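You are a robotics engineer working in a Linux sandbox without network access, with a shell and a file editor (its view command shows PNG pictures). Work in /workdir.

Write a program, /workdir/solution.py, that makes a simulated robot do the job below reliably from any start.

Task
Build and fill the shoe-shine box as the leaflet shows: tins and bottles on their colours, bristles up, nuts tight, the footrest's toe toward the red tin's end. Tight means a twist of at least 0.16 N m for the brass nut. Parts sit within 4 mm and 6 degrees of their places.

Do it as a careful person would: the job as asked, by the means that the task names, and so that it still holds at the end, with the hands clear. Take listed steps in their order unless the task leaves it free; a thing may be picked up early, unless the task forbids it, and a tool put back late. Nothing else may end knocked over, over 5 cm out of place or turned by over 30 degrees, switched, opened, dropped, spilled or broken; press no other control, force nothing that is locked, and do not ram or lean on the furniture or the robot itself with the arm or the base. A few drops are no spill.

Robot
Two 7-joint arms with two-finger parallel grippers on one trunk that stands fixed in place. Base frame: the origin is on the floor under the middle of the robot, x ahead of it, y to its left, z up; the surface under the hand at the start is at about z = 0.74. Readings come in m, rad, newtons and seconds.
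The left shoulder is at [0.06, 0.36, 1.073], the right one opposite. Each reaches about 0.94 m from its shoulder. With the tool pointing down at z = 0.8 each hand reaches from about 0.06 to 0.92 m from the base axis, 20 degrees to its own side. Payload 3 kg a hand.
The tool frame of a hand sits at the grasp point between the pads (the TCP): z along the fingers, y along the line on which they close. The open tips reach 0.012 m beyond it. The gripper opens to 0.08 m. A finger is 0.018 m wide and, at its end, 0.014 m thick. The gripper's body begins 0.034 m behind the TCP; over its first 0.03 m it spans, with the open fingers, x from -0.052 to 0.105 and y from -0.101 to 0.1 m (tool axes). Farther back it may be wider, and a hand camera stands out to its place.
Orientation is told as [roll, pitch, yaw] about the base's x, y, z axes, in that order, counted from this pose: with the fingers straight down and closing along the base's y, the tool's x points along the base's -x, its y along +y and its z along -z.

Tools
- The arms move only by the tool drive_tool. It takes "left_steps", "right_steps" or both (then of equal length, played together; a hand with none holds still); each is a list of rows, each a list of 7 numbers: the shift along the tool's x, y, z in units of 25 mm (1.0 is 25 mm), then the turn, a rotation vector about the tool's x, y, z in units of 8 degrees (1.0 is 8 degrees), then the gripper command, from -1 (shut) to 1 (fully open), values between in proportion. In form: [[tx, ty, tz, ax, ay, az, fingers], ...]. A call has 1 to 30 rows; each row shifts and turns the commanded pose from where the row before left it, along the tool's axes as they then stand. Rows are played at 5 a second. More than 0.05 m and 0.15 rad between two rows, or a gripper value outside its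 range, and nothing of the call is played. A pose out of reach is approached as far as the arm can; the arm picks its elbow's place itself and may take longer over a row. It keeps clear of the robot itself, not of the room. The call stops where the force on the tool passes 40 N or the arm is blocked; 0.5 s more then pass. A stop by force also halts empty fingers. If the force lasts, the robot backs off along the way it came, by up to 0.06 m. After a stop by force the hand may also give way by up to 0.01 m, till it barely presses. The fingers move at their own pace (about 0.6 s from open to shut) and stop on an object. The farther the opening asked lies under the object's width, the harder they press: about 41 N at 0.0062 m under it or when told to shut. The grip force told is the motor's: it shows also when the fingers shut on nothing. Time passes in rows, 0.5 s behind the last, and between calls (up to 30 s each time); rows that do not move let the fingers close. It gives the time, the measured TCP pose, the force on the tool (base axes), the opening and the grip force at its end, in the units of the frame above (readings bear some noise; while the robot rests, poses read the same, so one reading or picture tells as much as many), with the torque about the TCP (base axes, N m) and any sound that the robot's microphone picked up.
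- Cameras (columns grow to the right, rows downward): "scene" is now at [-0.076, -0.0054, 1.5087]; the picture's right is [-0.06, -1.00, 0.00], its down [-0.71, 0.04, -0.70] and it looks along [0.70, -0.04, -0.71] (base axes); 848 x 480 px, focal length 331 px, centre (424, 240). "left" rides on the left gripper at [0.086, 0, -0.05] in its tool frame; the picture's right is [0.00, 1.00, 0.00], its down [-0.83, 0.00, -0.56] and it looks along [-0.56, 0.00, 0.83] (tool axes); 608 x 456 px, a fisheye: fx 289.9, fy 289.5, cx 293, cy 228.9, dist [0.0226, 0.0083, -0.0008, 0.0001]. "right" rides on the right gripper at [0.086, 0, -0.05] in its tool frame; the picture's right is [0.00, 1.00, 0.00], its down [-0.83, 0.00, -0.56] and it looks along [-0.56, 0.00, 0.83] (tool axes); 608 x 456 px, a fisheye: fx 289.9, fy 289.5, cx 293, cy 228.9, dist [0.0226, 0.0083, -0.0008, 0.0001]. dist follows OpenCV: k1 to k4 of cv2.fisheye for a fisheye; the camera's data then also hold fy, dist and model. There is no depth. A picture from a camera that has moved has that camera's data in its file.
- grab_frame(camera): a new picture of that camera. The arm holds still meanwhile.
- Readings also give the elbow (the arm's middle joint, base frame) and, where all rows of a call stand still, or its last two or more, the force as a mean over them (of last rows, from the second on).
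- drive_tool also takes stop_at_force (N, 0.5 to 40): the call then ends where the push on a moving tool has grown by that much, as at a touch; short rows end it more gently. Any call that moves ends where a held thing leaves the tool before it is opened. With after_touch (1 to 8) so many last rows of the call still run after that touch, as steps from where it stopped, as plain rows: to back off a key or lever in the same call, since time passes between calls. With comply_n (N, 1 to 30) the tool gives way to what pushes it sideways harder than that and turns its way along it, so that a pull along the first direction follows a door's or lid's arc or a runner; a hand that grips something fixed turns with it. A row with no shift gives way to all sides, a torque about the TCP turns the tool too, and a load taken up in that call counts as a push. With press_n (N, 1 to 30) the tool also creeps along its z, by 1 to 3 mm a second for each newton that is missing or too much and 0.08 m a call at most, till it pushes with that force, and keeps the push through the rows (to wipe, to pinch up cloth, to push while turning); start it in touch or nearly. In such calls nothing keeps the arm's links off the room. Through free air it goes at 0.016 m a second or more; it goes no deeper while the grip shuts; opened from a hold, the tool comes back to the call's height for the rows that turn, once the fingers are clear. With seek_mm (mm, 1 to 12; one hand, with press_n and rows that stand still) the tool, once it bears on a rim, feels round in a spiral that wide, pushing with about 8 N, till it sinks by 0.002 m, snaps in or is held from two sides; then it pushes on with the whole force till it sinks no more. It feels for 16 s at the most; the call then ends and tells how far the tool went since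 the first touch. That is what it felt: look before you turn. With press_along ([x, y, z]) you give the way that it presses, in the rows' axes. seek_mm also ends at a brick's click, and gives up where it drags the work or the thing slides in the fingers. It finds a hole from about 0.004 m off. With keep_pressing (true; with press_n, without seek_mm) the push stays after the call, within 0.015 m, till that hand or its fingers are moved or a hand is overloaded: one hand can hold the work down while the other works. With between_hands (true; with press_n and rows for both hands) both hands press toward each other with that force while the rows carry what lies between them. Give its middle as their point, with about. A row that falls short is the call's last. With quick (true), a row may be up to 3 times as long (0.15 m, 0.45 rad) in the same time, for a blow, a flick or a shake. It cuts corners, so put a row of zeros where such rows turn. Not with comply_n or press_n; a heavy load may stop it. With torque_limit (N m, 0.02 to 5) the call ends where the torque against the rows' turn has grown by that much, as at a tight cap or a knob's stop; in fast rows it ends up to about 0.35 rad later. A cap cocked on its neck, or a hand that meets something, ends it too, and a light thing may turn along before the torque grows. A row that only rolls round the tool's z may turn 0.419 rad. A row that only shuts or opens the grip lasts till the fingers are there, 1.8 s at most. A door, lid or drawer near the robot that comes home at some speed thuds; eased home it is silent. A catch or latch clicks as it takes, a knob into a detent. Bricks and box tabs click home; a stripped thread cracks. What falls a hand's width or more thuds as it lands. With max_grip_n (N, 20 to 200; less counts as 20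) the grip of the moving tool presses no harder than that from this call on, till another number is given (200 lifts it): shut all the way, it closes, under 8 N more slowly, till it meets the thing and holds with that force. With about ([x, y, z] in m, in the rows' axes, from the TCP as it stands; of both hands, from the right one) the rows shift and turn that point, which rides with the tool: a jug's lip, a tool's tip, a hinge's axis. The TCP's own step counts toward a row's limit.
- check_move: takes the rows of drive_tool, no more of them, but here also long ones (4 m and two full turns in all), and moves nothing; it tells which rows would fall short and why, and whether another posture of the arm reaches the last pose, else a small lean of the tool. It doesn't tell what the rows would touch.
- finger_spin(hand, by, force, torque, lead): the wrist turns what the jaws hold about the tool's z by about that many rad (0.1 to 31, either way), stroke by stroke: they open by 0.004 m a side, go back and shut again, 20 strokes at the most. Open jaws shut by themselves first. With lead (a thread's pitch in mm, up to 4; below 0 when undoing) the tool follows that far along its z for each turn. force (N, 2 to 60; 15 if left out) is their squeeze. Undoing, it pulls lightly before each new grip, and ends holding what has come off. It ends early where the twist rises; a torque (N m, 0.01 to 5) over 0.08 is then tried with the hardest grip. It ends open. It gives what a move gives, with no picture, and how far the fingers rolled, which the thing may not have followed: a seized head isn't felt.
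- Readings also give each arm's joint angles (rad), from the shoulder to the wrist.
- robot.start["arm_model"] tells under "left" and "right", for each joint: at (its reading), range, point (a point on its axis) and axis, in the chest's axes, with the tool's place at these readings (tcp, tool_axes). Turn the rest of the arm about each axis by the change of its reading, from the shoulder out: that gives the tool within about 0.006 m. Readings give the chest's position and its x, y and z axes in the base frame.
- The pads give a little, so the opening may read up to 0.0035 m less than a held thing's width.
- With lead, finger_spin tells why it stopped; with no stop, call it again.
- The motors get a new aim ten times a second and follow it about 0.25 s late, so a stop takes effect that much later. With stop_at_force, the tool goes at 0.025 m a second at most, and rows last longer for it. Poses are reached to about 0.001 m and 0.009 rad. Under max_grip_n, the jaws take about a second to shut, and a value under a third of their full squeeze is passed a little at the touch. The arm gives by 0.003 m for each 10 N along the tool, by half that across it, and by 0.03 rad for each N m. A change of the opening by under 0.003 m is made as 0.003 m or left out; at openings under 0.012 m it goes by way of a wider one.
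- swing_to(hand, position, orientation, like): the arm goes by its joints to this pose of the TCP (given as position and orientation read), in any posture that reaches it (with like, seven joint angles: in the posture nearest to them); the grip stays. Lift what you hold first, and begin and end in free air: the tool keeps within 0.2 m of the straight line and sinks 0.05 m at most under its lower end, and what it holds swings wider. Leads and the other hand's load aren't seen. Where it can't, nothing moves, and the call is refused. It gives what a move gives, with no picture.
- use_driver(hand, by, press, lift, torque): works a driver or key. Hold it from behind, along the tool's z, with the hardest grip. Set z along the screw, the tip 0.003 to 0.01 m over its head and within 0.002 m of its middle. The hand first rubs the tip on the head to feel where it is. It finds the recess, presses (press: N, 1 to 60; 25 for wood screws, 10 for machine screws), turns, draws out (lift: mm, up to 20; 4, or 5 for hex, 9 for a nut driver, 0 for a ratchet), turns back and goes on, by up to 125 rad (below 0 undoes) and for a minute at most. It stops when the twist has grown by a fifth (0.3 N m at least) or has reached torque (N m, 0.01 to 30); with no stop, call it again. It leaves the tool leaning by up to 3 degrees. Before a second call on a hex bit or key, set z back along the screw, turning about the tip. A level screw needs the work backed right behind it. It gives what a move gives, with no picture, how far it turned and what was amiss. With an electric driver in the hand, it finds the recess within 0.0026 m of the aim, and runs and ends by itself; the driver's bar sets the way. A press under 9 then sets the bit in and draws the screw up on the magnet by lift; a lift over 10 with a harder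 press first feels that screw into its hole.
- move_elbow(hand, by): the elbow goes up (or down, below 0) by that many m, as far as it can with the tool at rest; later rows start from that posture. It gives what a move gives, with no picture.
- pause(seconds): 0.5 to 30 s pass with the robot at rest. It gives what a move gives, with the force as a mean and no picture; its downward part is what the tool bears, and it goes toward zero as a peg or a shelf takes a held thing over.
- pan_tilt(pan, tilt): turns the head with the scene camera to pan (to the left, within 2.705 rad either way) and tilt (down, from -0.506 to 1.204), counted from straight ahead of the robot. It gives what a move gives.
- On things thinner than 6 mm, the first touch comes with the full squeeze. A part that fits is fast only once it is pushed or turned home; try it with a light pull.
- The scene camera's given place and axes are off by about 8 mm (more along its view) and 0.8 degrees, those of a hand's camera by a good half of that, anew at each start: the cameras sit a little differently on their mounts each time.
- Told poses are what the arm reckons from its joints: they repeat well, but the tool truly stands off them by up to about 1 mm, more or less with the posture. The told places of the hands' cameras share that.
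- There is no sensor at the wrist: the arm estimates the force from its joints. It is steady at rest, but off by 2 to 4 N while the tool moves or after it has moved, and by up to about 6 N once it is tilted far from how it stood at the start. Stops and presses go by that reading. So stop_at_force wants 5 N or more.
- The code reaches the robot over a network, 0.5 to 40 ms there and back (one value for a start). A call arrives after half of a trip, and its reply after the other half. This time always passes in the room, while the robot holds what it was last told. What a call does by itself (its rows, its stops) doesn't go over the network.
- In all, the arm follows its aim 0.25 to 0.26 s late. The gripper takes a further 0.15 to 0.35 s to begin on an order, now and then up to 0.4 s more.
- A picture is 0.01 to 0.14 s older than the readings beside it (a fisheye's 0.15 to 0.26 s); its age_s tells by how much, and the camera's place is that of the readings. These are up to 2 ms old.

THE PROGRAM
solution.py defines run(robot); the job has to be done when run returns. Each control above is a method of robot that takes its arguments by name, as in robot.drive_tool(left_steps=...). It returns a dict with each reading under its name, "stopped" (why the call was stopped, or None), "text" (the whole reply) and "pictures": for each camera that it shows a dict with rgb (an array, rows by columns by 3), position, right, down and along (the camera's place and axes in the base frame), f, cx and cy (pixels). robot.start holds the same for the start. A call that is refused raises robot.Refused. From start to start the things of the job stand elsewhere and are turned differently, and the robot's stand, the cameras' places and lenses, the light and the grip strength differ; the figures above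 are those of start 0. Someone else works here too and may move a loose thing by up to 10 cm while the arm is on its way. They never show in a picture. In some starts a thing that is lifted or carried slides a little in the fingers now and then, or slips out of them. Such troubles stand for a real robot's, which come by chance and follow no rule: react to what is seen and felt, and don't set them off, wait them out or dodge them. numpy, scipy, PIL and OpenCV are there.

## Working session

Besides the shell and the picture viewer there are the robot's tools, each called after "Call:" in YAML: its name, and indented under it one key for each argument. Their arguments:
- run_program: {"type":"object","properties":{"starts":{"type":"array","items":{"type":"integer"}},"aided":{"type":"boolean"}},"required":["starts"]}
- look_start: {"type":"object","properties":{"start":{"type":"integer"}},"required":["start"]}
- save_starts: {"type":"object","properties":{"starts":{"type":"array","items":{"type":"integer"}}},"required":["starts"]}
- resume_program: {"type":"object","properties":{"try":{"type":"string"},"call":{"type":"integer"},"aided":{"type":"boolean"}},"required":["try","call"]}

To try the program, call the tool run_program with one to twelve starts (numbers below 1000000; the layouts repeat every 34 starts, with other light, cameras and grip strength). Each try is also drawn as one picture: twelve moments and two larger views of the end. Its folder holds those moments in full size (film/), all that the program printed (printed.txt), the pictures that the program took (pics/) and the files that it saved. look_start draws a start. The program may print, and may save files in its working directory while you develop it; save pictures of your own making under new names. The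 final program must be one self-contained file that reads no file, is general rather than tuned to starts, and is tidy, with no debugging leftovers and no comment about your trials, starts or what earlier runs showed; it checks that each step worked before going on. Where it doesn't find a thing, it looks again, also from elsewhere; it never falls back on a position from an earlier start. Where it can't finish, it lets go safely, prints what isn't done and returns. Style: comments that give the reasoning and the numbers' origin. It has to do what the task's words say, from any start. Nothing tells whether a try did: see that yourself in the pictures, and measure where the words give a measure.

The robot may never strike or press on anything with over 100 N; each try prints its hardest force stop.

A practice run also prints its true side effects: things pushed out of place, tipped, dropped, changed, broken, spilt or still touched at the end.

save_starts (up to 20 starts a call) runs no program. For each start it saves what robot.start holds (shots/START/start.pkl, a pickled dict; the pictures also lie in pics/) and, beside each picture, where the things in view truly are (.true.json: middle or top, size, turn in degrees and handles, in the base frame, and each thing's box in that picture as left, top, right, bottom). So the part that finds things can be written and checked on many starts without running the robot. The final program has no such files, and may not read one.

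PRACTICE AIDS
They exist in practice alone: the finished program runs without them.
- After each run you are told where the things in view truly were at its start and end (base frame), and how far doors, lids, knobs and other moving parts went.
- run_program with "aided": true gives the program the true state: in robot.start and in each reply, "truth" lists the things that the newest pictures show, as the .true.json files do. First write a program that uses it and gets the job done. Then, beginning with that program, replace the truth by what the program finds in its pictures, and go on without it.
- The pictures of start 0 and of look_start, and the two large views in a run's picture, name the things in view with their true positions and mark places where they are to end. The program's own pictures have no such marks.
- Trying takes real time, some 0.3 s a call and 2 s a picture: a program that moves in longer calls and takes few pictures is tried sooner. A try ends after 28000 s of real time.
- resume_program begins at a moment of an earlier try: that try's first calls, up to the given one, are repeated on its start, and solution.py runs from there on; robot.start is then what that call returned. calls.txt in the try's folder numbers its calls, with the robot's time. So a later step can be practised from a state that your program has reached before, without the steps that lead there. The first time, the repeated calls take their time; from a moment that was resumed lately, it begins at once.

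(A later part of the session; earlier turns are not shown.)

```bash
cd /workdir/dev; cat src/00_head.py src/10_geom.py src/20_shapes.py
```

```text
import functools
import itertools

import cv2
import numpy as np
from scipy.ndimage import maximum_filter
from scipy.optimize import least_squares
from scipy.spatial import cKDTree
from scipy.spatial.transform import Rotation
# ---------------------------------------------------------------------------
# Poses are 4 x 4 matrices, lengths are metres unless they say mm.
# ---------------------------------------------------------------------------

MM = 0.001
DEG = np.pi / 180
UP = np.array([0.0, 0.0, 1.0])


def frame(position=(0, 0, 0), turn=(0, 0, 0)):
    """A pose from a position and a rotation vector."""
    T = np.eye(4)
    T[:3, :3] = cv2.Rodrigues(np.array(turn, float))[0]
    T[:3, 3] = position
    return T


def shift(x=0.0, y=0.0, z=0.0):
    return frame((x, y, z))


def turn(x=0.0, y=0.0, z=0.0):
    return frame(turn=(x, y, z))


def inverse(T):
    out = np.eye(4)
    out[:3, :3] = T[:3, :3].T
    out[:3, 3] = -T[:3, 3] @ T[:3, :3]
    return out


def carry(T, points):
    return np.asarray(points) @ T[:3, :3].T + T[:3, 3]


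def rotation_vector(T):
    return Rotation.from_matrix(T[:3, :3]).as_rotvec()


def nudged(T, move=(0, 0, 0), spin=(0, 0, 0), about=None):
    """T turned about a point (its own origin if none) and moved, both in the outer axes."""
    about = T[:3, 3] if about is None else np.asarray(about)
    return frame(about + move, spin) @ frame(-about) @ T


def between(A, B, share):
    """The pose that lies this share of the way from A to B."""
    return nudged(A, share * (B[:3, 3] - A[:3, 3]), share * rotation_vector(B @ inverse(A)))


def apart(A, B):
    """Distance and angle between two poses."""
    return np.linalg.norm(A[:3, 3] - B[:3, 3]), np.linalg.norm(rotation_vector(A @ inverse(B)))


def unit(v):
    return v / (np.linalg.norm(v, axis=-1, keepdims=True) + 1e-12)


def heading(v):
    return np.arctan2(v[1], v[0])


def tilt(T):
    """Angle between a thing's z axis and the vertical."""
    return np.arccos(np.clip(T[2, 2], -1, 1))


def wrapped(angle):
    return (angle + np.pi) % (2 * np.pi) - np.pi


# ---------------------------------------------------------------------------
# Shapes: every thing is a few convex solids. The same shape serves to find
# the thing in pictures, to tell what it hides and to keep the hands off it.
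# ---------------------------------------------------------------------------

EDGE_STEP = 3 * MM   # spacing of the points on edges, about 6 px in a close picture
SKIN_STEP = 5 * MM   # spacing of the points on faces, well under a finger's thickness


def spread(a, b, step):
    """Evenly spaced points between a and b, without the ends."""
    n = max(1, int(round(np.linalg.norm(b - a) / step)))
    return a + (b - a) * ((np.arange(n) + 0.5) / n)[:, None]


class Solid:
    """A convex body between two level outlines (mm, anticlockwise).

    rims tells whether the lower and the upper outline show as edges; they do not where the solid
    merges into another of the same colour. A solid that is not hiding only adds its edges: a
    painted disc, a hole's mouth or a low ring.
    """

    def __init__(self, low, high, z0, z1, colour=None, rims=(True, True), hiding=True):
        n = len(low)
        low = np.c_[low, np.full(n, z0)] * MM
        high = np.c_[high, np.full(n, z1)] * MM
        after = np.roll(np.arange(n), -1)
        sides = unit(np.cross(low[after] - low, high - low + UP * 1e-9))
        self.normals = np.vstack([sides, -UP, UP])
        self.offsets = np.r_[np.sum(sides * low, 1), -z0 * MM, z1 * MM]
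        self.corners = np.vstack([low, high])
        self.colour, self.hiding = colour, hiding

        lines = [(high[i], high[after[i]], i, n + 1, rims[1]) for i in range(n)]
        if z1 > z0:
            lines += [(low[i], low[after[i]], i, n, rims[0]) for i in range(n)]
            lines += [(low[i], high[i], (i - 1) % n, i, sides[i - 1] @ sides[i] < 0.75) for i in range(n)]
        # One row for each edge point: place, direction, the normals of its two faces, crease or not.
        self.edges = np.array([[*point, *unit(b - a), *self.normals[f if z1 > z0 else g], *self.normals[g], crease]
                               for a, b, f, g, crease in lines for point in spread(a, b, EDGE_STEP)])

        # One row for each skin point: place, normal.
        skin = []
        stride = max(1, int(SKIN_STEP / np.linalg.norm(low[after] - low, axis=1).max()))
        for i in range(0, n, stride):
            m = max(1, int(round(np.linalg.norm(low[after[i]] - low[i]) / SKIN_STEP)))
            for share in (np.arange(m) + 0.5) / m:
                ends = [ring[i] + share * (ring[after[i]] - ring[i]) for ring in (low, high)]
                skin += [[*point, *sides[i]] for point in spread(*ends, SKIN_STEP)]
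        for ring, normal in ((low, -UP), (high, UP)):
            (x0, y0, z), (x1, y1, _) = ring.min(0), ring.max(0)
            grid = np.array([[x, y, z] for x in spread(np.r_[x0], np.r_[x1], SKIN_STEP)[:, 0]
                             for y in spread(np.r_[y0], np.r_[y1], SKIN_STEP)[:, 0]])
            inside = (grid @ sides.T <= self.offsets[:n]).all(1)
            skin += [[*point, *normal] for point in grid[inside]]
        self.skin = np.array(skin)

    def depth(self, points):
        """How far the points lie inside (negative outside), by the nearest face."""
        return (self.offsets - points @ self.normals.T).min(-1)

    def hides(self, points, eye, grow):
        """Which of the points the solid, grown by so much, hides from the eye."""
        near = points @ self.normals.T - self.offsets - grow
        far = self.normals @ eye - self.offsets - grow
        with np.errstate(divide='ignore', invalid='ignore'):
            crossing = near / (near - far)
        enter = np.where(near > 0, np.where(far > 0, np.inf, crossing), 0).max(1)
        leave = np.where((near <= 0) & (far > 0), crossing, 1).min(1)
        return enter < leave


def circle(radius, x=0.0, y=0.0):
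    n = int(np.clip(4 * round(radius / 2), 16, 48))
    angles = np.arange(n) * 2 * np.pi / n
    # The polygon is given the circle's mean radius.
    return np.c_[np.cos(angles), np.sin(angles)] * radius * (1 + (np.pi / n) ** 2 / 3) + (x, y)


def oblong(x0, x1, y0, y1):
    (x0, x1), (y0, y1) = sorted((x0, x1)), sorted((y0, y1))
    return np.array([[x0, y0], [x1, y0], [x1, y1], [x0, y1]], float)


def block(x0, x1, y0, y1, z0, z1, colour=None, **more):
    outline = oblong(x0, x1, y0, y1)
    return Solid(outline, outline, z0, z1, colour, **more)


def rod(radius, z0, z1, colour=None, x=0.0, y=0.0, top=None, **more):
    outline = circle(radius, x, y)
    return Solid(outline, (outline - (x, y)) * (top or radius) / radius + (x, y), z0, z1, colour, **more)


def disc(radius, z, x=0.0, y=0.0, colour=None):
    return rod(radius, z, z, colour, x, y, hiding=False)


class Shape:
    def __init__(self, *solids):
        self.solids = solids
        self.bodies = [s for s in solids if s.hiding]
        self.edges = np.vstack([s.edges for s in solids])
        self.corners = np.vstack([s.corners for s in solids])
        self.low, self.high = self.corners.min(0), self.corners.max(0)
        self.centre = (self.low + self.high) / 2
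        self.radius = np.linalg.norm(self.corners - self.centre, axis=1).max()
        skin = np.vstack([s.skin for s in solids])
        colours = np.concatenate([[s.colour or ''] * len(s.skin) for s in solids])
        outside = self.depth(skin[:, :3] + 0.3 * MM * skin[:, 3:]) < 0
        self.skin, self.colours = skin[outside], colours[outside]
        self.points = np.vstack([self.skin[:, :3], self.corners])

    def depth(self, points):
        return np.max([s.depth(points) for s in self.bodies] + [np.full(points.shape[:-1], -1.0)], 0)

    def hides(self, points, eye, grow):
        hidden = np.zeros(len(points), bool)
        sight = points - eye
        for solid in self.bodies:
            # Only lines of sight that pass the solid's bounding ball need the full test.
            centre = solid.corners.mean(0)
            reach = np.linalg.norm(solid.corners - centre, axis=1).max() + 2 * abs(grow)
            share = np.clip(sight @ (centre - eye) / np.sum(sight * sight, 1), 0, 1)
            close = ~hidden & (np.linalg.norm(eye + share[:, None] * sight - centre, axis=1) < reach)
            if close.any():
                hidden[close] = solid.hides(points[close], eye, grow)
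        return hidden

    def outline(self, eye):
        """The edge points that the eye sees: places, directions, and which lie on a silhouette."""
        e = self.edges
        sight = unit(eye - e[:, :3])
        one, other = np.sum(e[:, 6:9] * sight, 1), np.sum(e[:, 9:12] * sight, 1)
        silhouette = (one > 0) != (other > 0)
        chosen = np.flatnonzero(silhouette | ((e[:, 12] > 0) & (one > 0) & (other > 0)))
        # Where a solid merges into the next, a line of sight just past its rim meets that one: no edge shows.
        aside = unit(np.cross(e[chosen, 3:6], sight[chosen]))
        aside *= np.sign(np.sum(aside * (e[chosen, 6:9] + e[chosen, 9:12]), 1))[:, None]
        chosen = chosen[(e[chosen, 12] > 0) | (self.depth(e[chosen, :3] + 0.3 * MM * aside - 1.5 * MM * sight[chosen]) < 0)]
        chosen = chosen[~self.hides(e[chosen, :3] + 0.6 * MM * sight[chosen], eye, -0.1 * MM)]
        return e[chosen, :3], e[chosen, 3:6], silhouette[chosen]

    def faces(self, eye):
        """The skin points that the eye sees squarely enough, and their colours."""
        sight = unit(eye - self.skin[:, :3])
        chosen = np.flatnonzero((np.sum(self.skin[:, 3:] * sight, 1) > 0.3) & (self.colours != ''))
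        chosen = chosen[~self.hides(self.skin[chosen, :3] + 0.6 * MM * sight[chosen], eye, -0.1 * MM)]
        return self.skin[chosen, :3], self.colours[chosen]
# ---------------------------------------------------------------------------
# The kit. All sizes are in mm and were measured in close pictures of the parts.
# A part's origin is the middle of the face that it stands on in the box.
# ---------------------------------------------------------------------------


def tin(colour):
    return Shape(rod(25, 0, 12, 'metal'), rod(25.75, 12, 21.5, colour), disc(20.5, 22.3))


def bottle(colour):
    return Shape(rod(13.8, 0, 52.5, colour), rod(13.8, 52.5, 60.5, colour, top=9.5, rims=(False, False)),
                 rod(10.8, 60.5, 76.7, 'black'))


def plank(length, thickness, height, colour, *more):
    return Shape(block(-length / 2, length / 2, -thickness / 2, thickness / 2, 0, height, colour), *more)


STUD_Y, STUD_TOP, END_HEIGHT, BRIDGE_HEIGHT, PEG_X, PEG_LENGTH = 128, 138, 110, 14, 30, 12
SOLE = np.array([(77.4, 7.7), (72.4, 16), (62.6, 19.1), (30.9, 26), (22, 25.8), (-70, 18.6), (-74, 11.8)])
SOLE = np.vstack([SOLE, SOLE[::-1] * (1, -1)])

SHAPES = {
    'black tin': tin('black'), 'brown tin': tin('brown'), 'red tin': tin('red'),
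    'blue bottle': bottle('blue'), 'white bottle': bottle('white'),
    'dauber': Shape(rod(10.8, 0, 8.5, 'felt'), rod(11, 8.5, 12.2, 'beech', rims=(True, False)),
                    rod(11, 12.2, 22.8, 'beech', top=7.2, rims=(False, False)),
                    rod(7.2, 22.8, 56.4, 'beech', top=7.8, rims=(False, True))),
    'brush': Shape(block(-41, 41, -13.6, 13.6, 0, 13.5, 'beech', rims=(True, False)),
                   Solid(oblong(-36.4, 36.4, -10.7, 10.7), oblong(-37.2, 37.2, -11.3, 11.3), 13.5, 32.4, 'black')),
    'nut': Shape(rod(8.4, 0, 5.5, 'brass'), rod(12.95, 5.5, 16, 'brass'), disc(2.8, 16)),
    'divider': plank(232.7, 5.7, 31, 'beech'),
    'side board': plank(229.3, 5.7, 42, 'walnut'),
    'end board': plank(132, 11.7, END_HEIGHT, 'walnut', rod(2.8, END_HEIGHT, STUD_TOP, 'steel')),
    'bridge': plank(286, 36, BRIDGE_HEIGHT, 'walnut', *[disc(radius, BRIDGE_HEIGHT, end * x) for end in (-1, 1)
                                                         for radius, x in ((3.4, STUD_Y), (4.1, PEG_X))]),
    # The toe points along x. The pegs reach below the origin, into the bridge.
    'footrest': Shape(rod(3.6, -PEG_LENGTH, 0, 'steel', PEG_X), rod(3.6, -PEG_LENGTH, 0, 'steel', -PEG_X),
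                      block(-37.2, 37.2, -7.5, 7.5, 0, 18.4, 'steel'), Solid(SOLE, SOLE, 18.4, 25.4, 'steel'),
                      block(-35.3, -30.8, -19.2, 19.2, 25.4, 33.4, 'steel')),
}

# The box's axes: origin in the middle of the base's top, y along the box, the tins' row at -x.
SEATS = {'black tin': (-37, 73), 'brown tin': (-37, 0), 'red tin': (-37, -73),
         'white bottle': (41, 88), 'blue bottle': (41, 42), 'dauber': (41, -1), 'brush': (37, -66.5)}
RING_HEIGHT, FRAME_HEIGHT, FORK_HEIGHT, POST_HEIGHT = 6.3, 7, 16, 42


def base_shape():
    solids = [block(-92.4, 92.4, -144.2, 144.2, -14, 0, 'walnut')]
    for name, paint, colour in (('black tin', 23, 'black'), ('brown tin', 23, 'brown'), ('red tin', 23, 'red'),
                                ('white bottle', 11, 'white'), ('blue bottle', 11, 'blue'), ('dauber', 8, 'felt')):
        x, y = SEATS[name]
        solids += [rod(paint + 7.4, 0, RING_HEIGHT, None, x, y, hiding=False), disc(paint + 5, RING_HEIGHT, x, y),
                   disc(paint, 0.6, x, y, colour)]
    x, y = SEATS['brush']
    for end in (-1, 1):
        solids += [block(x - 18, x + 18, y + end * 42.7, y + end * 45.3, 0, FRAME_HEIGHT),
                   block(-7.4, 7.4, end * 117.6, end * 120.8, 0, FORK_HEIGHT)]
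        for side in (-1, 1):
            solids += [block(x + side * 15.4, x + side * 18, y + end * 14.3, y + end * 42.7, 0, FRAME_HEIGHT),
                       block(side * 3.8, side * 7.4, end * 105.2, end * 117.6, 0, FORK_HEIGHT)]
            # A corner post, and the cheeks of its slots for a side board and an end board.
            solids += [block(side * x0, side * x1, end * y0, end * y1, 0, POST_HEIGHT) for x0, x1, y0, y1 in
                       ((67.1, 84.9, 117, 138.9), (67.1, 72.6, 109.1, 117), (79.4, 84.9, 109.1, 117),
                        (59.1, 67.1, 117, 121.4), (59.1, 67.1, 134.5, 138.9))]
    return Shape(*solids)


BASE = base_shape()

# Each material from shade over plain light to glare, as a camera gives it once its colours are
# scaled so that the work board reads BOARD_COLOUR. Shade is warm, as its light comes off the board.
BOARD_COLOUR = np.array([185, 150, 105])
COLOURS = {
    'black': [(30, 24, 18), (41, 31, 19), (56, 52, 47), (80, 73, 69), (112, 107, 100)],
    'brown': [(55, 28, 13), (102, 66, 43), (129, 73, 38), (149, 96, 68), (180, 140, 118), (235, 212, 200)],
    'red': [(88, 26, 19), (118, 43, 33), (150, 35, 28), (150, 55, 44), (174, 68, 62), (196, 120, 107), (240, 190, 185)],
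    'blue': [(43, 47, 55), (43, 53, 72), (50, 72, 112), (80, 103, 145), (119, 101, 77)],
    'white': [(94, 78, 55), (125, 108, 84), (164, 151, 131), (225, 220, 210)],
    'felt': [(75, 58, 36), (92, 84, 68), (130, 120, 102), (175, 165, 148)],
    'beech': [(70, 50, 28), (95, 66, 34), (130, 94, 54), (198, 154, 98), (205, 168, 120)],
    'walnut': [(50, 30, 17), (75, 43, 22), (110, 66, 42), (143, 92, 65), (160, 122, 102)],
    'brass': [(116, 75, 19), (150, 110, 35), (200, 160, 45), (184, 145, 69), (235, 220, 120)],
    'steel': [(87, 83, 79), (135, 124, 108), (147, 143, 137), (215, 212, 208)],
    'metal': [(78, 60, 37), (108, 84, 54), (90, 86, 80), (170, 165, 158)],
    'board': [(126, 99, 68), (160, 130, 92), (188, 151, 104), (204, 168, 121)],
    'table': [(114, 111, 105), (157, 155, 150), (175, 173, 168)],
}


def hand_blocks(opening):
    """The hand as blocks in the tool's axes (x0, x1, y0, y1, z0, z1), from the robot's description and pictures of it."""
    g = opening / 2 / MM
    finger = [(-9, 9, g, g + 14, -8, 12), (-10, 10, g + 2, g + 20, -18, -5), (-10.5, 10.5, g + 6, g + 26, -34, -14)]
    return np.array(finger + [(x0, x1, -y1, -y0, z0, z1) for x0, x1, y0, y1, z0, z1 in finger] + [
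        (-22, 22, -101, 101, -105, -34),     # body
        (-52, -22, -17, 17, -82, -42),       # plug
        (66, 107, -19, 19, -82, -43),        # camera
        (22, 82, -19, 19, -100, -66),        # its strut
        (-46, 95, -46, 46, -165, -105),      # last link with its nose
        (-50, 50, -50, 50, -260, -165)])     # wrist


@functools.cache
def hand_shape(millimetres, whole=False):
    """The hand at an opening: all of it, or the part that its own camera sees."""
    return Shape(*[block(*sides) for sides in hand_blocks(millimetres * MM)[:None if whole else 7]])
```

```bash
cd /workdir/dev; cat src/30_vision.py src/35_base.py src/40_world.py
```

```text
# ---------------------------------------------------------------------------
# Pictures, and fitting shapes to their edges
# ---------------------------------------------------------------------------

EDGES_KEPT = 5


class View:
    """One picture with its camera. mount is the correction of the camera's told place, gain that of its colours."""

    def __init__(self, picture, mount, in_front=(), gain=1.0):
        self.rgb, self.gain = picture['rgb'].astype(np.float32), gain
        self.told = frame(picture['position'])
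        axes = np.stack([picture['right'], picture['down'], picture['along']], 1)
        self.told[:3, :3] = Rotation.from_matrix(axes).as_matrix()
        self.mount, self.in_front = mount, list(in_front)
        self.focal = np.array([picture['f'], picture.get('fy', picture['f'])])
        self.middle = np.array([picture['cx'], picture['cy']])
        self.fisheye = picture.get('dist')
        self.smooth = cv2.GaussianBlur(self.rgb, (0, 0), 0.7)
        self.slopes = [cv2.Sobel(self.smooth, cv2.CV_32F, *axis, scale=1 / 8) for axis in ((1, 0), (0, 1))]

    @property
    def pose(self):
        return self.told @ self.mount

    def evidence(self):
        return evidence_of(self)

    def rebase(self, axes):
        """Expresses the view in new axes, which are given in the old ones."""
        self.told = inverse(axes) @ self.told
        self.in_front = [(shape, inverse(axes) @ pose) for shape, pose in self.in_front]

    def pixels(self, local):
        """Pixels of points given in the camera's axes."""
        if self.fisheye is None:
            return local[..., :2] / np.maximum(local[..., 2:], 1e-6) * self.focal + self.middle
        radius = np.hypot(local[..., 0], local[..., 1]) + 1e-12
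        angle = np.arctan2(radius, local[..., 2])
        k, square = self.fisheye, angle * angle
        bent = angle * (1 + square * (k[0] + square * (k[1] + square * (k[2] + square * k[3]))))
        return local[..., :2] * (bent / radius)[..., None] * self.focal + self.middle

    def project(self, points):
        return self.pixels(carry(inverse(self.pose), points))

    def rays(self, pixels):
        """The directions in which these pixels of a fisheye look."""
        angles = np.linspace(0, 1.5, 100)
        bent = self.pixels(np.c_[np.sin(angles), 0 * angles, np.cos(angles)])[:, 0]
        flat = (pixels - self.middle) / self.focal
        angle = np.interp(np.linalg.norm(flat, axis=-1), (bent - self.middle[0]) / self.focal[0], angles)[..., None]
        return np.concatenate([unit(flat) * np.sin(angle), np.cos(angle)], -1) @ self.pose[:3, :3].T

    def shows(self, pixels):
        """The fisheye's picture is black beyond 1.1 focal lengths from its middle."""
        rows, columns = self.rgb.shape[:2]
        inside = (pixels >= 3).all(-1) & (pixels[..., 0] < columns - 4) & (pixels[..., 1] < rows - 4)
        if self.fisheye is not None:
            inside &= np.linalg.norm((pixels - self.middle) / self.focal, axis=-1) < 1.07
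        return inside

    def clear(self, points, others=()):
        """Which points are in the picture and hidden neither by a hand nor by one of the others."""
        clear = self.shows(self.project(points))
        for (shape, pose), grow in [(o, 2.5 * MM) for o in self.in_front] + [(o, 0.0) for o in others]:
            back = inverse(pose)
            eye, local = carry(back, self.pose[:3, 3]), carry(back, points[clear])
            clear[clear] = ~shape.hides(local + 1.5 * MM * unit(eye - local), eye, grow)
        return clear

    def edges_across(self, pixels, normals, reach):
        """The clearest edges on a line across each pixel: how far off (px), how clear (0 to 1)."""
        steps = np.arange(-reach - 1, reach + 1.01, 0.5)
        line = pixels[:, None] + normals[:, None] * steps[:, None]
        du, dv = (sample(slope, line) for slope in self.slopes)
        nu, nv = normals[:, None, :1], normals[:, None, 1:]
        across = np.linalg.norm(du * nu + dv * nv, axis=2)
        along = np.linalg.norm(dv * nu - du * nv, axis=2)
        before, here, after = across[:, :-2], across[:, 1:-1], across[:, 2:]
        peak = (here > before) & (here >= after)
        offsets = steps[1:-1] + 0.25 * (after - before) / np.where(peak, 2 * here - before - after, 1) * peak
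        # An edge counts by its contrast, so that one in the shade counts too. The grain reaches
        # about 2 grey levels per px; an edge that runs at a slant to the outline is another one.
        brightness = np.linalg.norm(sample(self.smooth, line[:, 1:-1]), axis=2)
        contrast = np.maximum(here - 1.5 * along[:, 1:-1] - 1.5, 0) * peak / (brightness + 40)
        best = np.argsort(-contrast, axis=1)[:, :EDGES_KEPT]
        contrast = np.take_along_axis(contrast, best, 1)
        return np.take_along_axis(offsets, best, 1), contrast / (contrast + 0.04)


def sample(image, pixels):
    """Bilinear samples at a 2-D array of pixels."""
    return cv2.remap(image, pixels.astype(np.float32), None, cv2.INTER_LINEAR, borderMode=cv2.BORDER_REPLICATE)


def tints(rgb):
    """Brightness and two colour differences as logarithms, so that a colour cast only shifts them."""
    r, g, b = np.moveaxis(np.log(rgb + 15.0), -1, 0)
    return np.stack([g, 2 * (r - g), 2 * (g - b)], -1).astype(np.float32)


class Sighting:
    """The outline that a shape at a pose should show in a view, and the edges found near it."""

    def __init__(self, view, shape, pose, others, reach):
        self.view = view
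        local = inverse(view.pose) @ pose
        points, directions, silhouette = shape.outline(inverse(local)[:3, 3])
        pixels = view.pixels(carry(local, points))
        ahead = view.pixels(carry(local, points + 0.5 * MM * directions)) - pixels
        # An edge point stands for as much of the outline as it covers in the picture, 4 px at most.
        length = np.linalg.norm(ahead, axis=1) * EDGE_STEP / (0.5 * MM)
        keep = view.clear(carry(pose, points), others) & (length > 0.7)
        self.points, self.pixels, self.silhouette = points[keep], pixels[keep], silhouette[keep]
        self.normals = unit(ahead[keep])[:, ::-1] * (1, -1)
        self.weights = np.minimum(length[keep] / 4, 1)
        self.offsets, self.clarity = np.zeros((2, 0, EDGES_KEPT))
        if keep.any():
            self.offsets, self.clarity = view.edges_across(self.pixels, self.normals, reach)

    def moved(self, local):
        """How far (px) each point lies across the outline with the shape at this pose before the camera."""
        return np.sum((self.view.pixels(carry(local, self.points)) - self.pixels) * self.normals, 1)


def fit(seen, spreads, others=(), wide=False):
    """Finds the numbers x for which shapes match the edges in their views.

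    seen lists (view, shape, place): place(x) is the shape's pose for that view. spreads tells how
    far each number may be from 0. Every outline point is drawn to the edges near it by their
    clarity and nearness; "near" shrinks to 0.7 px, so stray edges drop out. That finds its way from
    about 5 px off; a wide fit starts from the best of many guesses and finds it from 16 px.
    Returns x and the share of the outline that lies on edges.
    """
    spreads = np.asarray(spreads, float)
    backs = [inverse(view.pose) for view, _, _ in seen]
    x = np.zeros(len(spreads))
    for near, reach in ((1.8, 16), (1.8, 6), (1.1, 4), (0.7, 3)) if wide else ((2.5, 7), (1.3, 4), (0.7, 3)):
        sightings = [Sighting(view, shape, place(x * spreads), others, reach) for view, shape, place in seen]

        def moved(x):
            return np.concatenate([s.moved(back @ place(x * spreads)) for s, back, (_, _, place) in zip(sightings, backs, seen)])

        offsets = np.vstack([s.offsets for s in sightings])
        clarity = np.vstack([s.clarity for s in sightings])
        # Neighbouring points share their errors, so about four of them count as one measurement.
        weights = np.concatenate([s.weights for s in sightings]) / 4
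        if weights.sum() < 2:
            return np.zeros(len(x)), 0.0
        slopes = np.stack([moved(x + 0.01 * step) / 0.01 for step in np.eye(len(x))], 1)

        def pulls(change, near):
            return clarity * np.exp(-0.5 * ((offsets - (slopes @ change)[:, None]) / near) ** 2)

        change = np.zeros(len(x))
        if reach > 10:
            guesses = np.random.default_rng(0).normal(size=(2000, len(x))) * np.linspace(0, 1.7, 2000)[:, None] ** 0.5
            change = max(guesses, key=lambda guess: weights @ np.log(pulls(guess, near).sum(1) + 0.25) - guess @ guess / 2)
        for _ in range(12):
            pull = pulls(change, near)
            pull *= (weights / near ** 2 / (pull.sum(1) + 0.25))[:, None]
            normal = slopes.T @ (slopes * pull.sum(1)[:, None]) + np.eye(len(x))
            change = np.linalg.solve(normal, slopes.T @ (pull * offsets).sum(1) - x)
        x = x + change
    return x * spreads, np.average(pulls(change, 1.0).max(1), weights=weights)


def fitted(views, shape, pose, spreads, others=(), wide=False, pivot=None):
    """A shape's pose as the views show it, and its support.

    spreads are three shifts (mm) and three turns (degrees) in the axes of pivot, or about the shape's centre.
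    A seventh lets the first view misjudge the distance by that many mm: from close by, a rounded rim
    makes a part look a few percent smaller than its shape.
    """
    centre = carry(pose, shape.centre)
    pivot = frame(centre) if pivot is None else pivot
    local, sight = inverse(pivot) @ pose, unit(centre - views[0].pose[:3, 3])

    def place(x):
        return pivot @ frame(x[:3], x[3:6]) @ local

    seen = [(view, shape, place) for view in views]
    if len(spreads) > 6:
        seen[0] = (views[0], shape, lambda x: frame(sight * x[6]) @ place(x))
    x, support = fit(seen, np.multiply(spreads, ([MM] * 3 + [DEG] * 3 + [MM])[:len(spreads)]), others, wide)
    return place(x), support


def tracked(views, shape, guesses, usual, rare, others, pivot=None):
    """Like fitted, for a shape that as a rule stays within usual of the first guess, but now and then strays farther.

    A far pose has to put five more measurements on edges than the near one; chance gives up to three.
    """
    near = fitted(views, shape, guesses[0], usual, others, False, pivot)

    def gain(found):
        measurements = sum(Sighting(view, shape, found[0], others, 3).weights.sum() for view in views) / 4
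        return 5 if found is near else (found[1] - near[1]) * measurements

    return max([near] + [fitted(views, shape, guess, rare, others, True, pivot) for guess in guesses], key=gain)
# ---------------------------------------------------------------------------
# Finding the base, and with it the true places of the cameras
# ---------------------------------------------------------------------------


def level_grid(pose, x_range, y_range, cell):
    """Points on the x-y plane of a pose: rows run along x, columns along y."""
    x, y = np.meshgrid(np.arange(*x_range, cell), np.arange(*y_range, cell), indexing='ij')
    return carry(pose, np.stack([x, y, np.zeros_like(x)], -1))


def match_base(view, guess, reach, yaws, cell):
    """Slides a drawing of the empty base over the view, flattened onto the guessed plane.

    Returns the correlation and the pose at the best match.
    """
    half = np.array([110, 160]) * MM
    plan = level_grid(np.eye(4), (-half[0], half[0]), (-half[1], half[1]), cell)
    drawing = np.tile(BOARD_COLOUR.astype(float), plan.shape[:2] + (1,))
    for solid in BASE.solids:
        if solid.colour:
            drawing[solid.depth(plan + UP * solid.corners[:, 2].max()) > -1e-6] = COLOURS[solid.colour][-3]
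    best = (-1.0, guess)
    for yaw in yaws:
        plane = guess @ turn(z=yaw)
        grid = level_grid(plane, *[(-h - reach, h + reach) for h in half], cell)
        flat = tints(sample(view.smooth, view.project(grid)))
        clear = view.clear(grid.reshape(-1, 3)).reshape(grid.shape[:2])
        flat[~clear] = flat[clear].mean(0) if clear.any() else 0
        _, score, _, (column, row) = cv2.minMaxLoc(cv2.matchTemplate(flat, tints(drawing), cv2.TM_CCOEFF_NORMED))
        best = max(best, (score, plane @ shift(row * cell - reach, column * cell - reach)), key=lambda found: found[0])
    return best


def calibrate(views, guess):
    """Finds the base's pose and corrects the camera's mount, from views at several turns of one hand.

    An error of the mount turns with the hand while the base stays, which tells the two apart.
    Returns the pose and the share of the base's outline that lies on edges.
    """
    mount = views[0].mount
    spreads = np.r_[[20 * MM] * 3, 0.3 * DEG, 0.3 * DEG, 5 * DEG, [5 * MM] * 3, [0.5 * DEG] * 3]

    def placer(view, base):
        # Moving the camera by a step looks like moving the base by the opposite step.
        camera = view.pose
        return lambda x: camera @ inverse(frame(x[6:9], x[9:12])) @ inverse(camera) @ nudged(base, x[:3], x[3:6])

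    # First each view by itself, then the numbers that put the discs where most views showed them.
    marks = np.array([[x * MM, y * MM, 0] for x, y in SEATS.values()])
    alone = []
    for view in views:
        _, rough = match_base(view, guess, 50 * MM, np.array([-4, 0, 4]) * DEG, 2 * MM)
        pose, support = fitted([view], BASE, rough, (4, 4, 5, 1, 1, 1), wide=True)
        if support > 0.25:
            alone.append((view, placer(view, guess), view.project(carry(pose, marks))))
    if len(alone) < 3:
        return guess, 0.0
    x = spreads * least_squares(
        lambda x: np.concatenate([x] + [(view.project(carry(place(x * spreads), marks)) - pixels).ravel()
                                        for view, place, pixels in alone]), np.zeros(12), loss='soft_l1').x
    base = nudged(guess, x[:3], x[3:6])
    mount[:] = mount @ frame(x[6:9], x[9:12])
    x, support = fit([(view, BASE, placer(view, base)) for view in views], spreads / 3)
    mount[:] = mount @ frame(x[6:9], x[9:12])
    return nudged(base, x[:3], x[3:6]), support
# ---------------------------------------------------------------------------
# What stands where
# ---------------------------------------------------------------------------

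BOARD_Z, TABLE_Z = -14 * MM, -26 * MM   # the work board that the kit lies on, and the table
WORK_BOARD = Shape(block(-205, 134, -440, 440, -26, -14, 'beech'))
LEAFLET = Shape(Solid(oblong(0, 186, -210, 210), oblong(145, 148, -210, 210), 0, 265, 'white'))

# The racks are part of the work board. Each is given by the pose of the part that stands in it.
ALONG_Y = turn(z=90 * DEG)
RACKS = [(kind, shift(x * MM, y * MM, z * MM) @ ALONG_Y) for kind, x, y, z in (
    ('divider', -165, 300, -14), ('side board', -115, 300, -14), ('side board', -65, 300, -14),
    ('end board', 5, 255, -14), ('end board', 90, 355, -14), ('bridge', -160, 0, -4))]
SOCKETS = shift(0, -340 * MM, 0) @ turn(z=-90 * DEG)
FITTINGS = Shape(
    *[block(x - 10, x + 10, y + end * reach - 7, y + end * reach + 7, -14, 2) for end in (-1, 1) for x, y, reach in
      ((-165, 300, 97), (-115, 300, 97), (-65, 300, 97), (5, 255, 50), (90, 355, 50))],
    *[block(-186, -134, end * 80 - 5, end * 80 + 5, -14, 4) for end in (-1, 1)],
    *[rod(8.5, -14, 0, None, 0, y) for y in (-310, -370)],
    *[rod(4, -14, -2, None, -165, y) for y in (-345, -400)])
BIN = Shape(block(20, 260, 470, 660, -26, 110))


def ground(points):
    """The height of the base, the work board or the table under each point."""
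    x, y = points[..., 0], points[..., 1]
    on_base = (abs(x) < BASE.high[0]) & (abs(y) < BASE.high[1])
    on_board = (x > WORK_BOARD.low[0]) & (x < WORK_BOARD.high[0]) & (abs(y) < WORK_BOARD.high[1])
    return np.where(on_base, 0.0, np.where(on_board, BOARD_Z, TABLE_Z))


def rested(shape, pose):
    """The pose, raised if it sinks into the ground."""
    corners = carry(pose, shape.corners)
    return shift(z=max(0.0, (ground(corners) - corners[:, 2]).max())) @ pose


class Thing:
    """A part or a fixture. pose is None while it is lost; place is where it sits in the box, once it does."""

    def __init__(self, kind, pose=None, shape=None):
        self.kind, self.pose, self.place = kind, pose, None
        self.shape = shape or SHAPES[kind]
        self.last_seen = self.last_place = None
        self.clear = True      # it looked as it should when it was found
        self.sure = False      # confirmed from close by and from several sides
        self.dropped = False   # it may have fallen, and so may lie any way up
        # Once in its place it is not doubted. A tin cannot topple out of its ring, and hardly shows in the box's shade.
        self.trusted = 'tin' in kind

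    @property
    def centre(self):
        return carry(self.pose, self.shape.centre)

    def lose(self, dropped=False):
        self.last_seen, self.last_place, self.dropped = self.centre, self.place, self.dropped or dropped
        self.pose, self.place, self.sure = None, None, False


class Obstacles:
    """Points on everything that stands above the ground, and the tool poses at which something went wrong before."""

    def __init__(self, things, failures):
        self.failures = failures
        points = np.vstack([carry(t.pose, t.shape.points) for t in things if t.pose is not None] +
                           [WORK_BOARD.edges[:, :3]])
        # The flat tops of base and board are left to ground(), which is exact and quicker.
        flat = (abs(points[:, 2] - ground(points)) < MM) & (abs(ground(points + 6 * MM) - ground(points - 6 * MM)) < MM)
        points = points[~flat & (points[:, 2] > TABLE_Z)]
        # Sorted along y, those near a pose are quickly picked out.
        self.points = np.asfortranarray(points[np.argsort(points[:, 1])])

    def clearance(self, pose, blocks, enough=12 * MM, standing=False):
        """The least distance, up to enough, between these blocks at a pose and anything else (but the ground, if they stand on it)."""
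        corners = carry(pose, blocks[:, CORNERS])
        least = enough if standing else min(enough, (corners[..., 2] - ground(corners)).min())
        low, high = corners.min((0, 1)) - enough, corners.max((0, 1)) + enough
        near = self.points[slice(*np.searchsorted(self.points[:, 1], (low[1], high[1])))]
        near = near[(near[:, 0] > low[0]) & (near[:, 0] < high[0]) & (near[:, 2] > low[2]) & (near[:, 2] < high[2])]
        return min(least, block_distance(carry(inverse(pose), near), blocks))


CORNERS = np.array([(x, y, z) for x in (0, 1) for y in (2, 3) for z in (4, 5)])


def block_distance(points, blocks):
    if len(points) == 0:
        return np.inf
    outside = [np.maximum(blocks[:, 2 * k, None] - points[:, k], points[:, k] - blocks[:, 2 * k + 1, None]) for k in range(3)]
    return np.maximum(np.maximum(outside[0], outside[1]), outside[2]).min()


def blocks_apart(one, other, pose):
    """The least gap between two sets of blocks, the other at this pose in the axes of the one."""

    def gaps(fixed, moved, pose):
        corners = carry(pose, moved[:, CORNERS])
        return np.maximum(fixed[:, None, ::2] - corners.max(1), corners.min(1) - fixed[:, None, 1::2]).max(-1)

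    return np.maximum(gaps(one, other, pose), gaps(other, one, inverse(pose)).T).min()


def padded_hand(opening):
    """The hand's blocks in metres. Parts far from the fingers stray more when the hand is a little turned."""
    pads = np.array([0.5] * 6 + [3, 3, 4, 4, 8, 12])
    return (hand_blocks(opening) + pads[:, None] * (-1, 1, -1, 1, -1, 1)) * MM


def bounding_block(shape):
    return np.stack([shape.low, shape.high], 1).reshape(1, 6)
```

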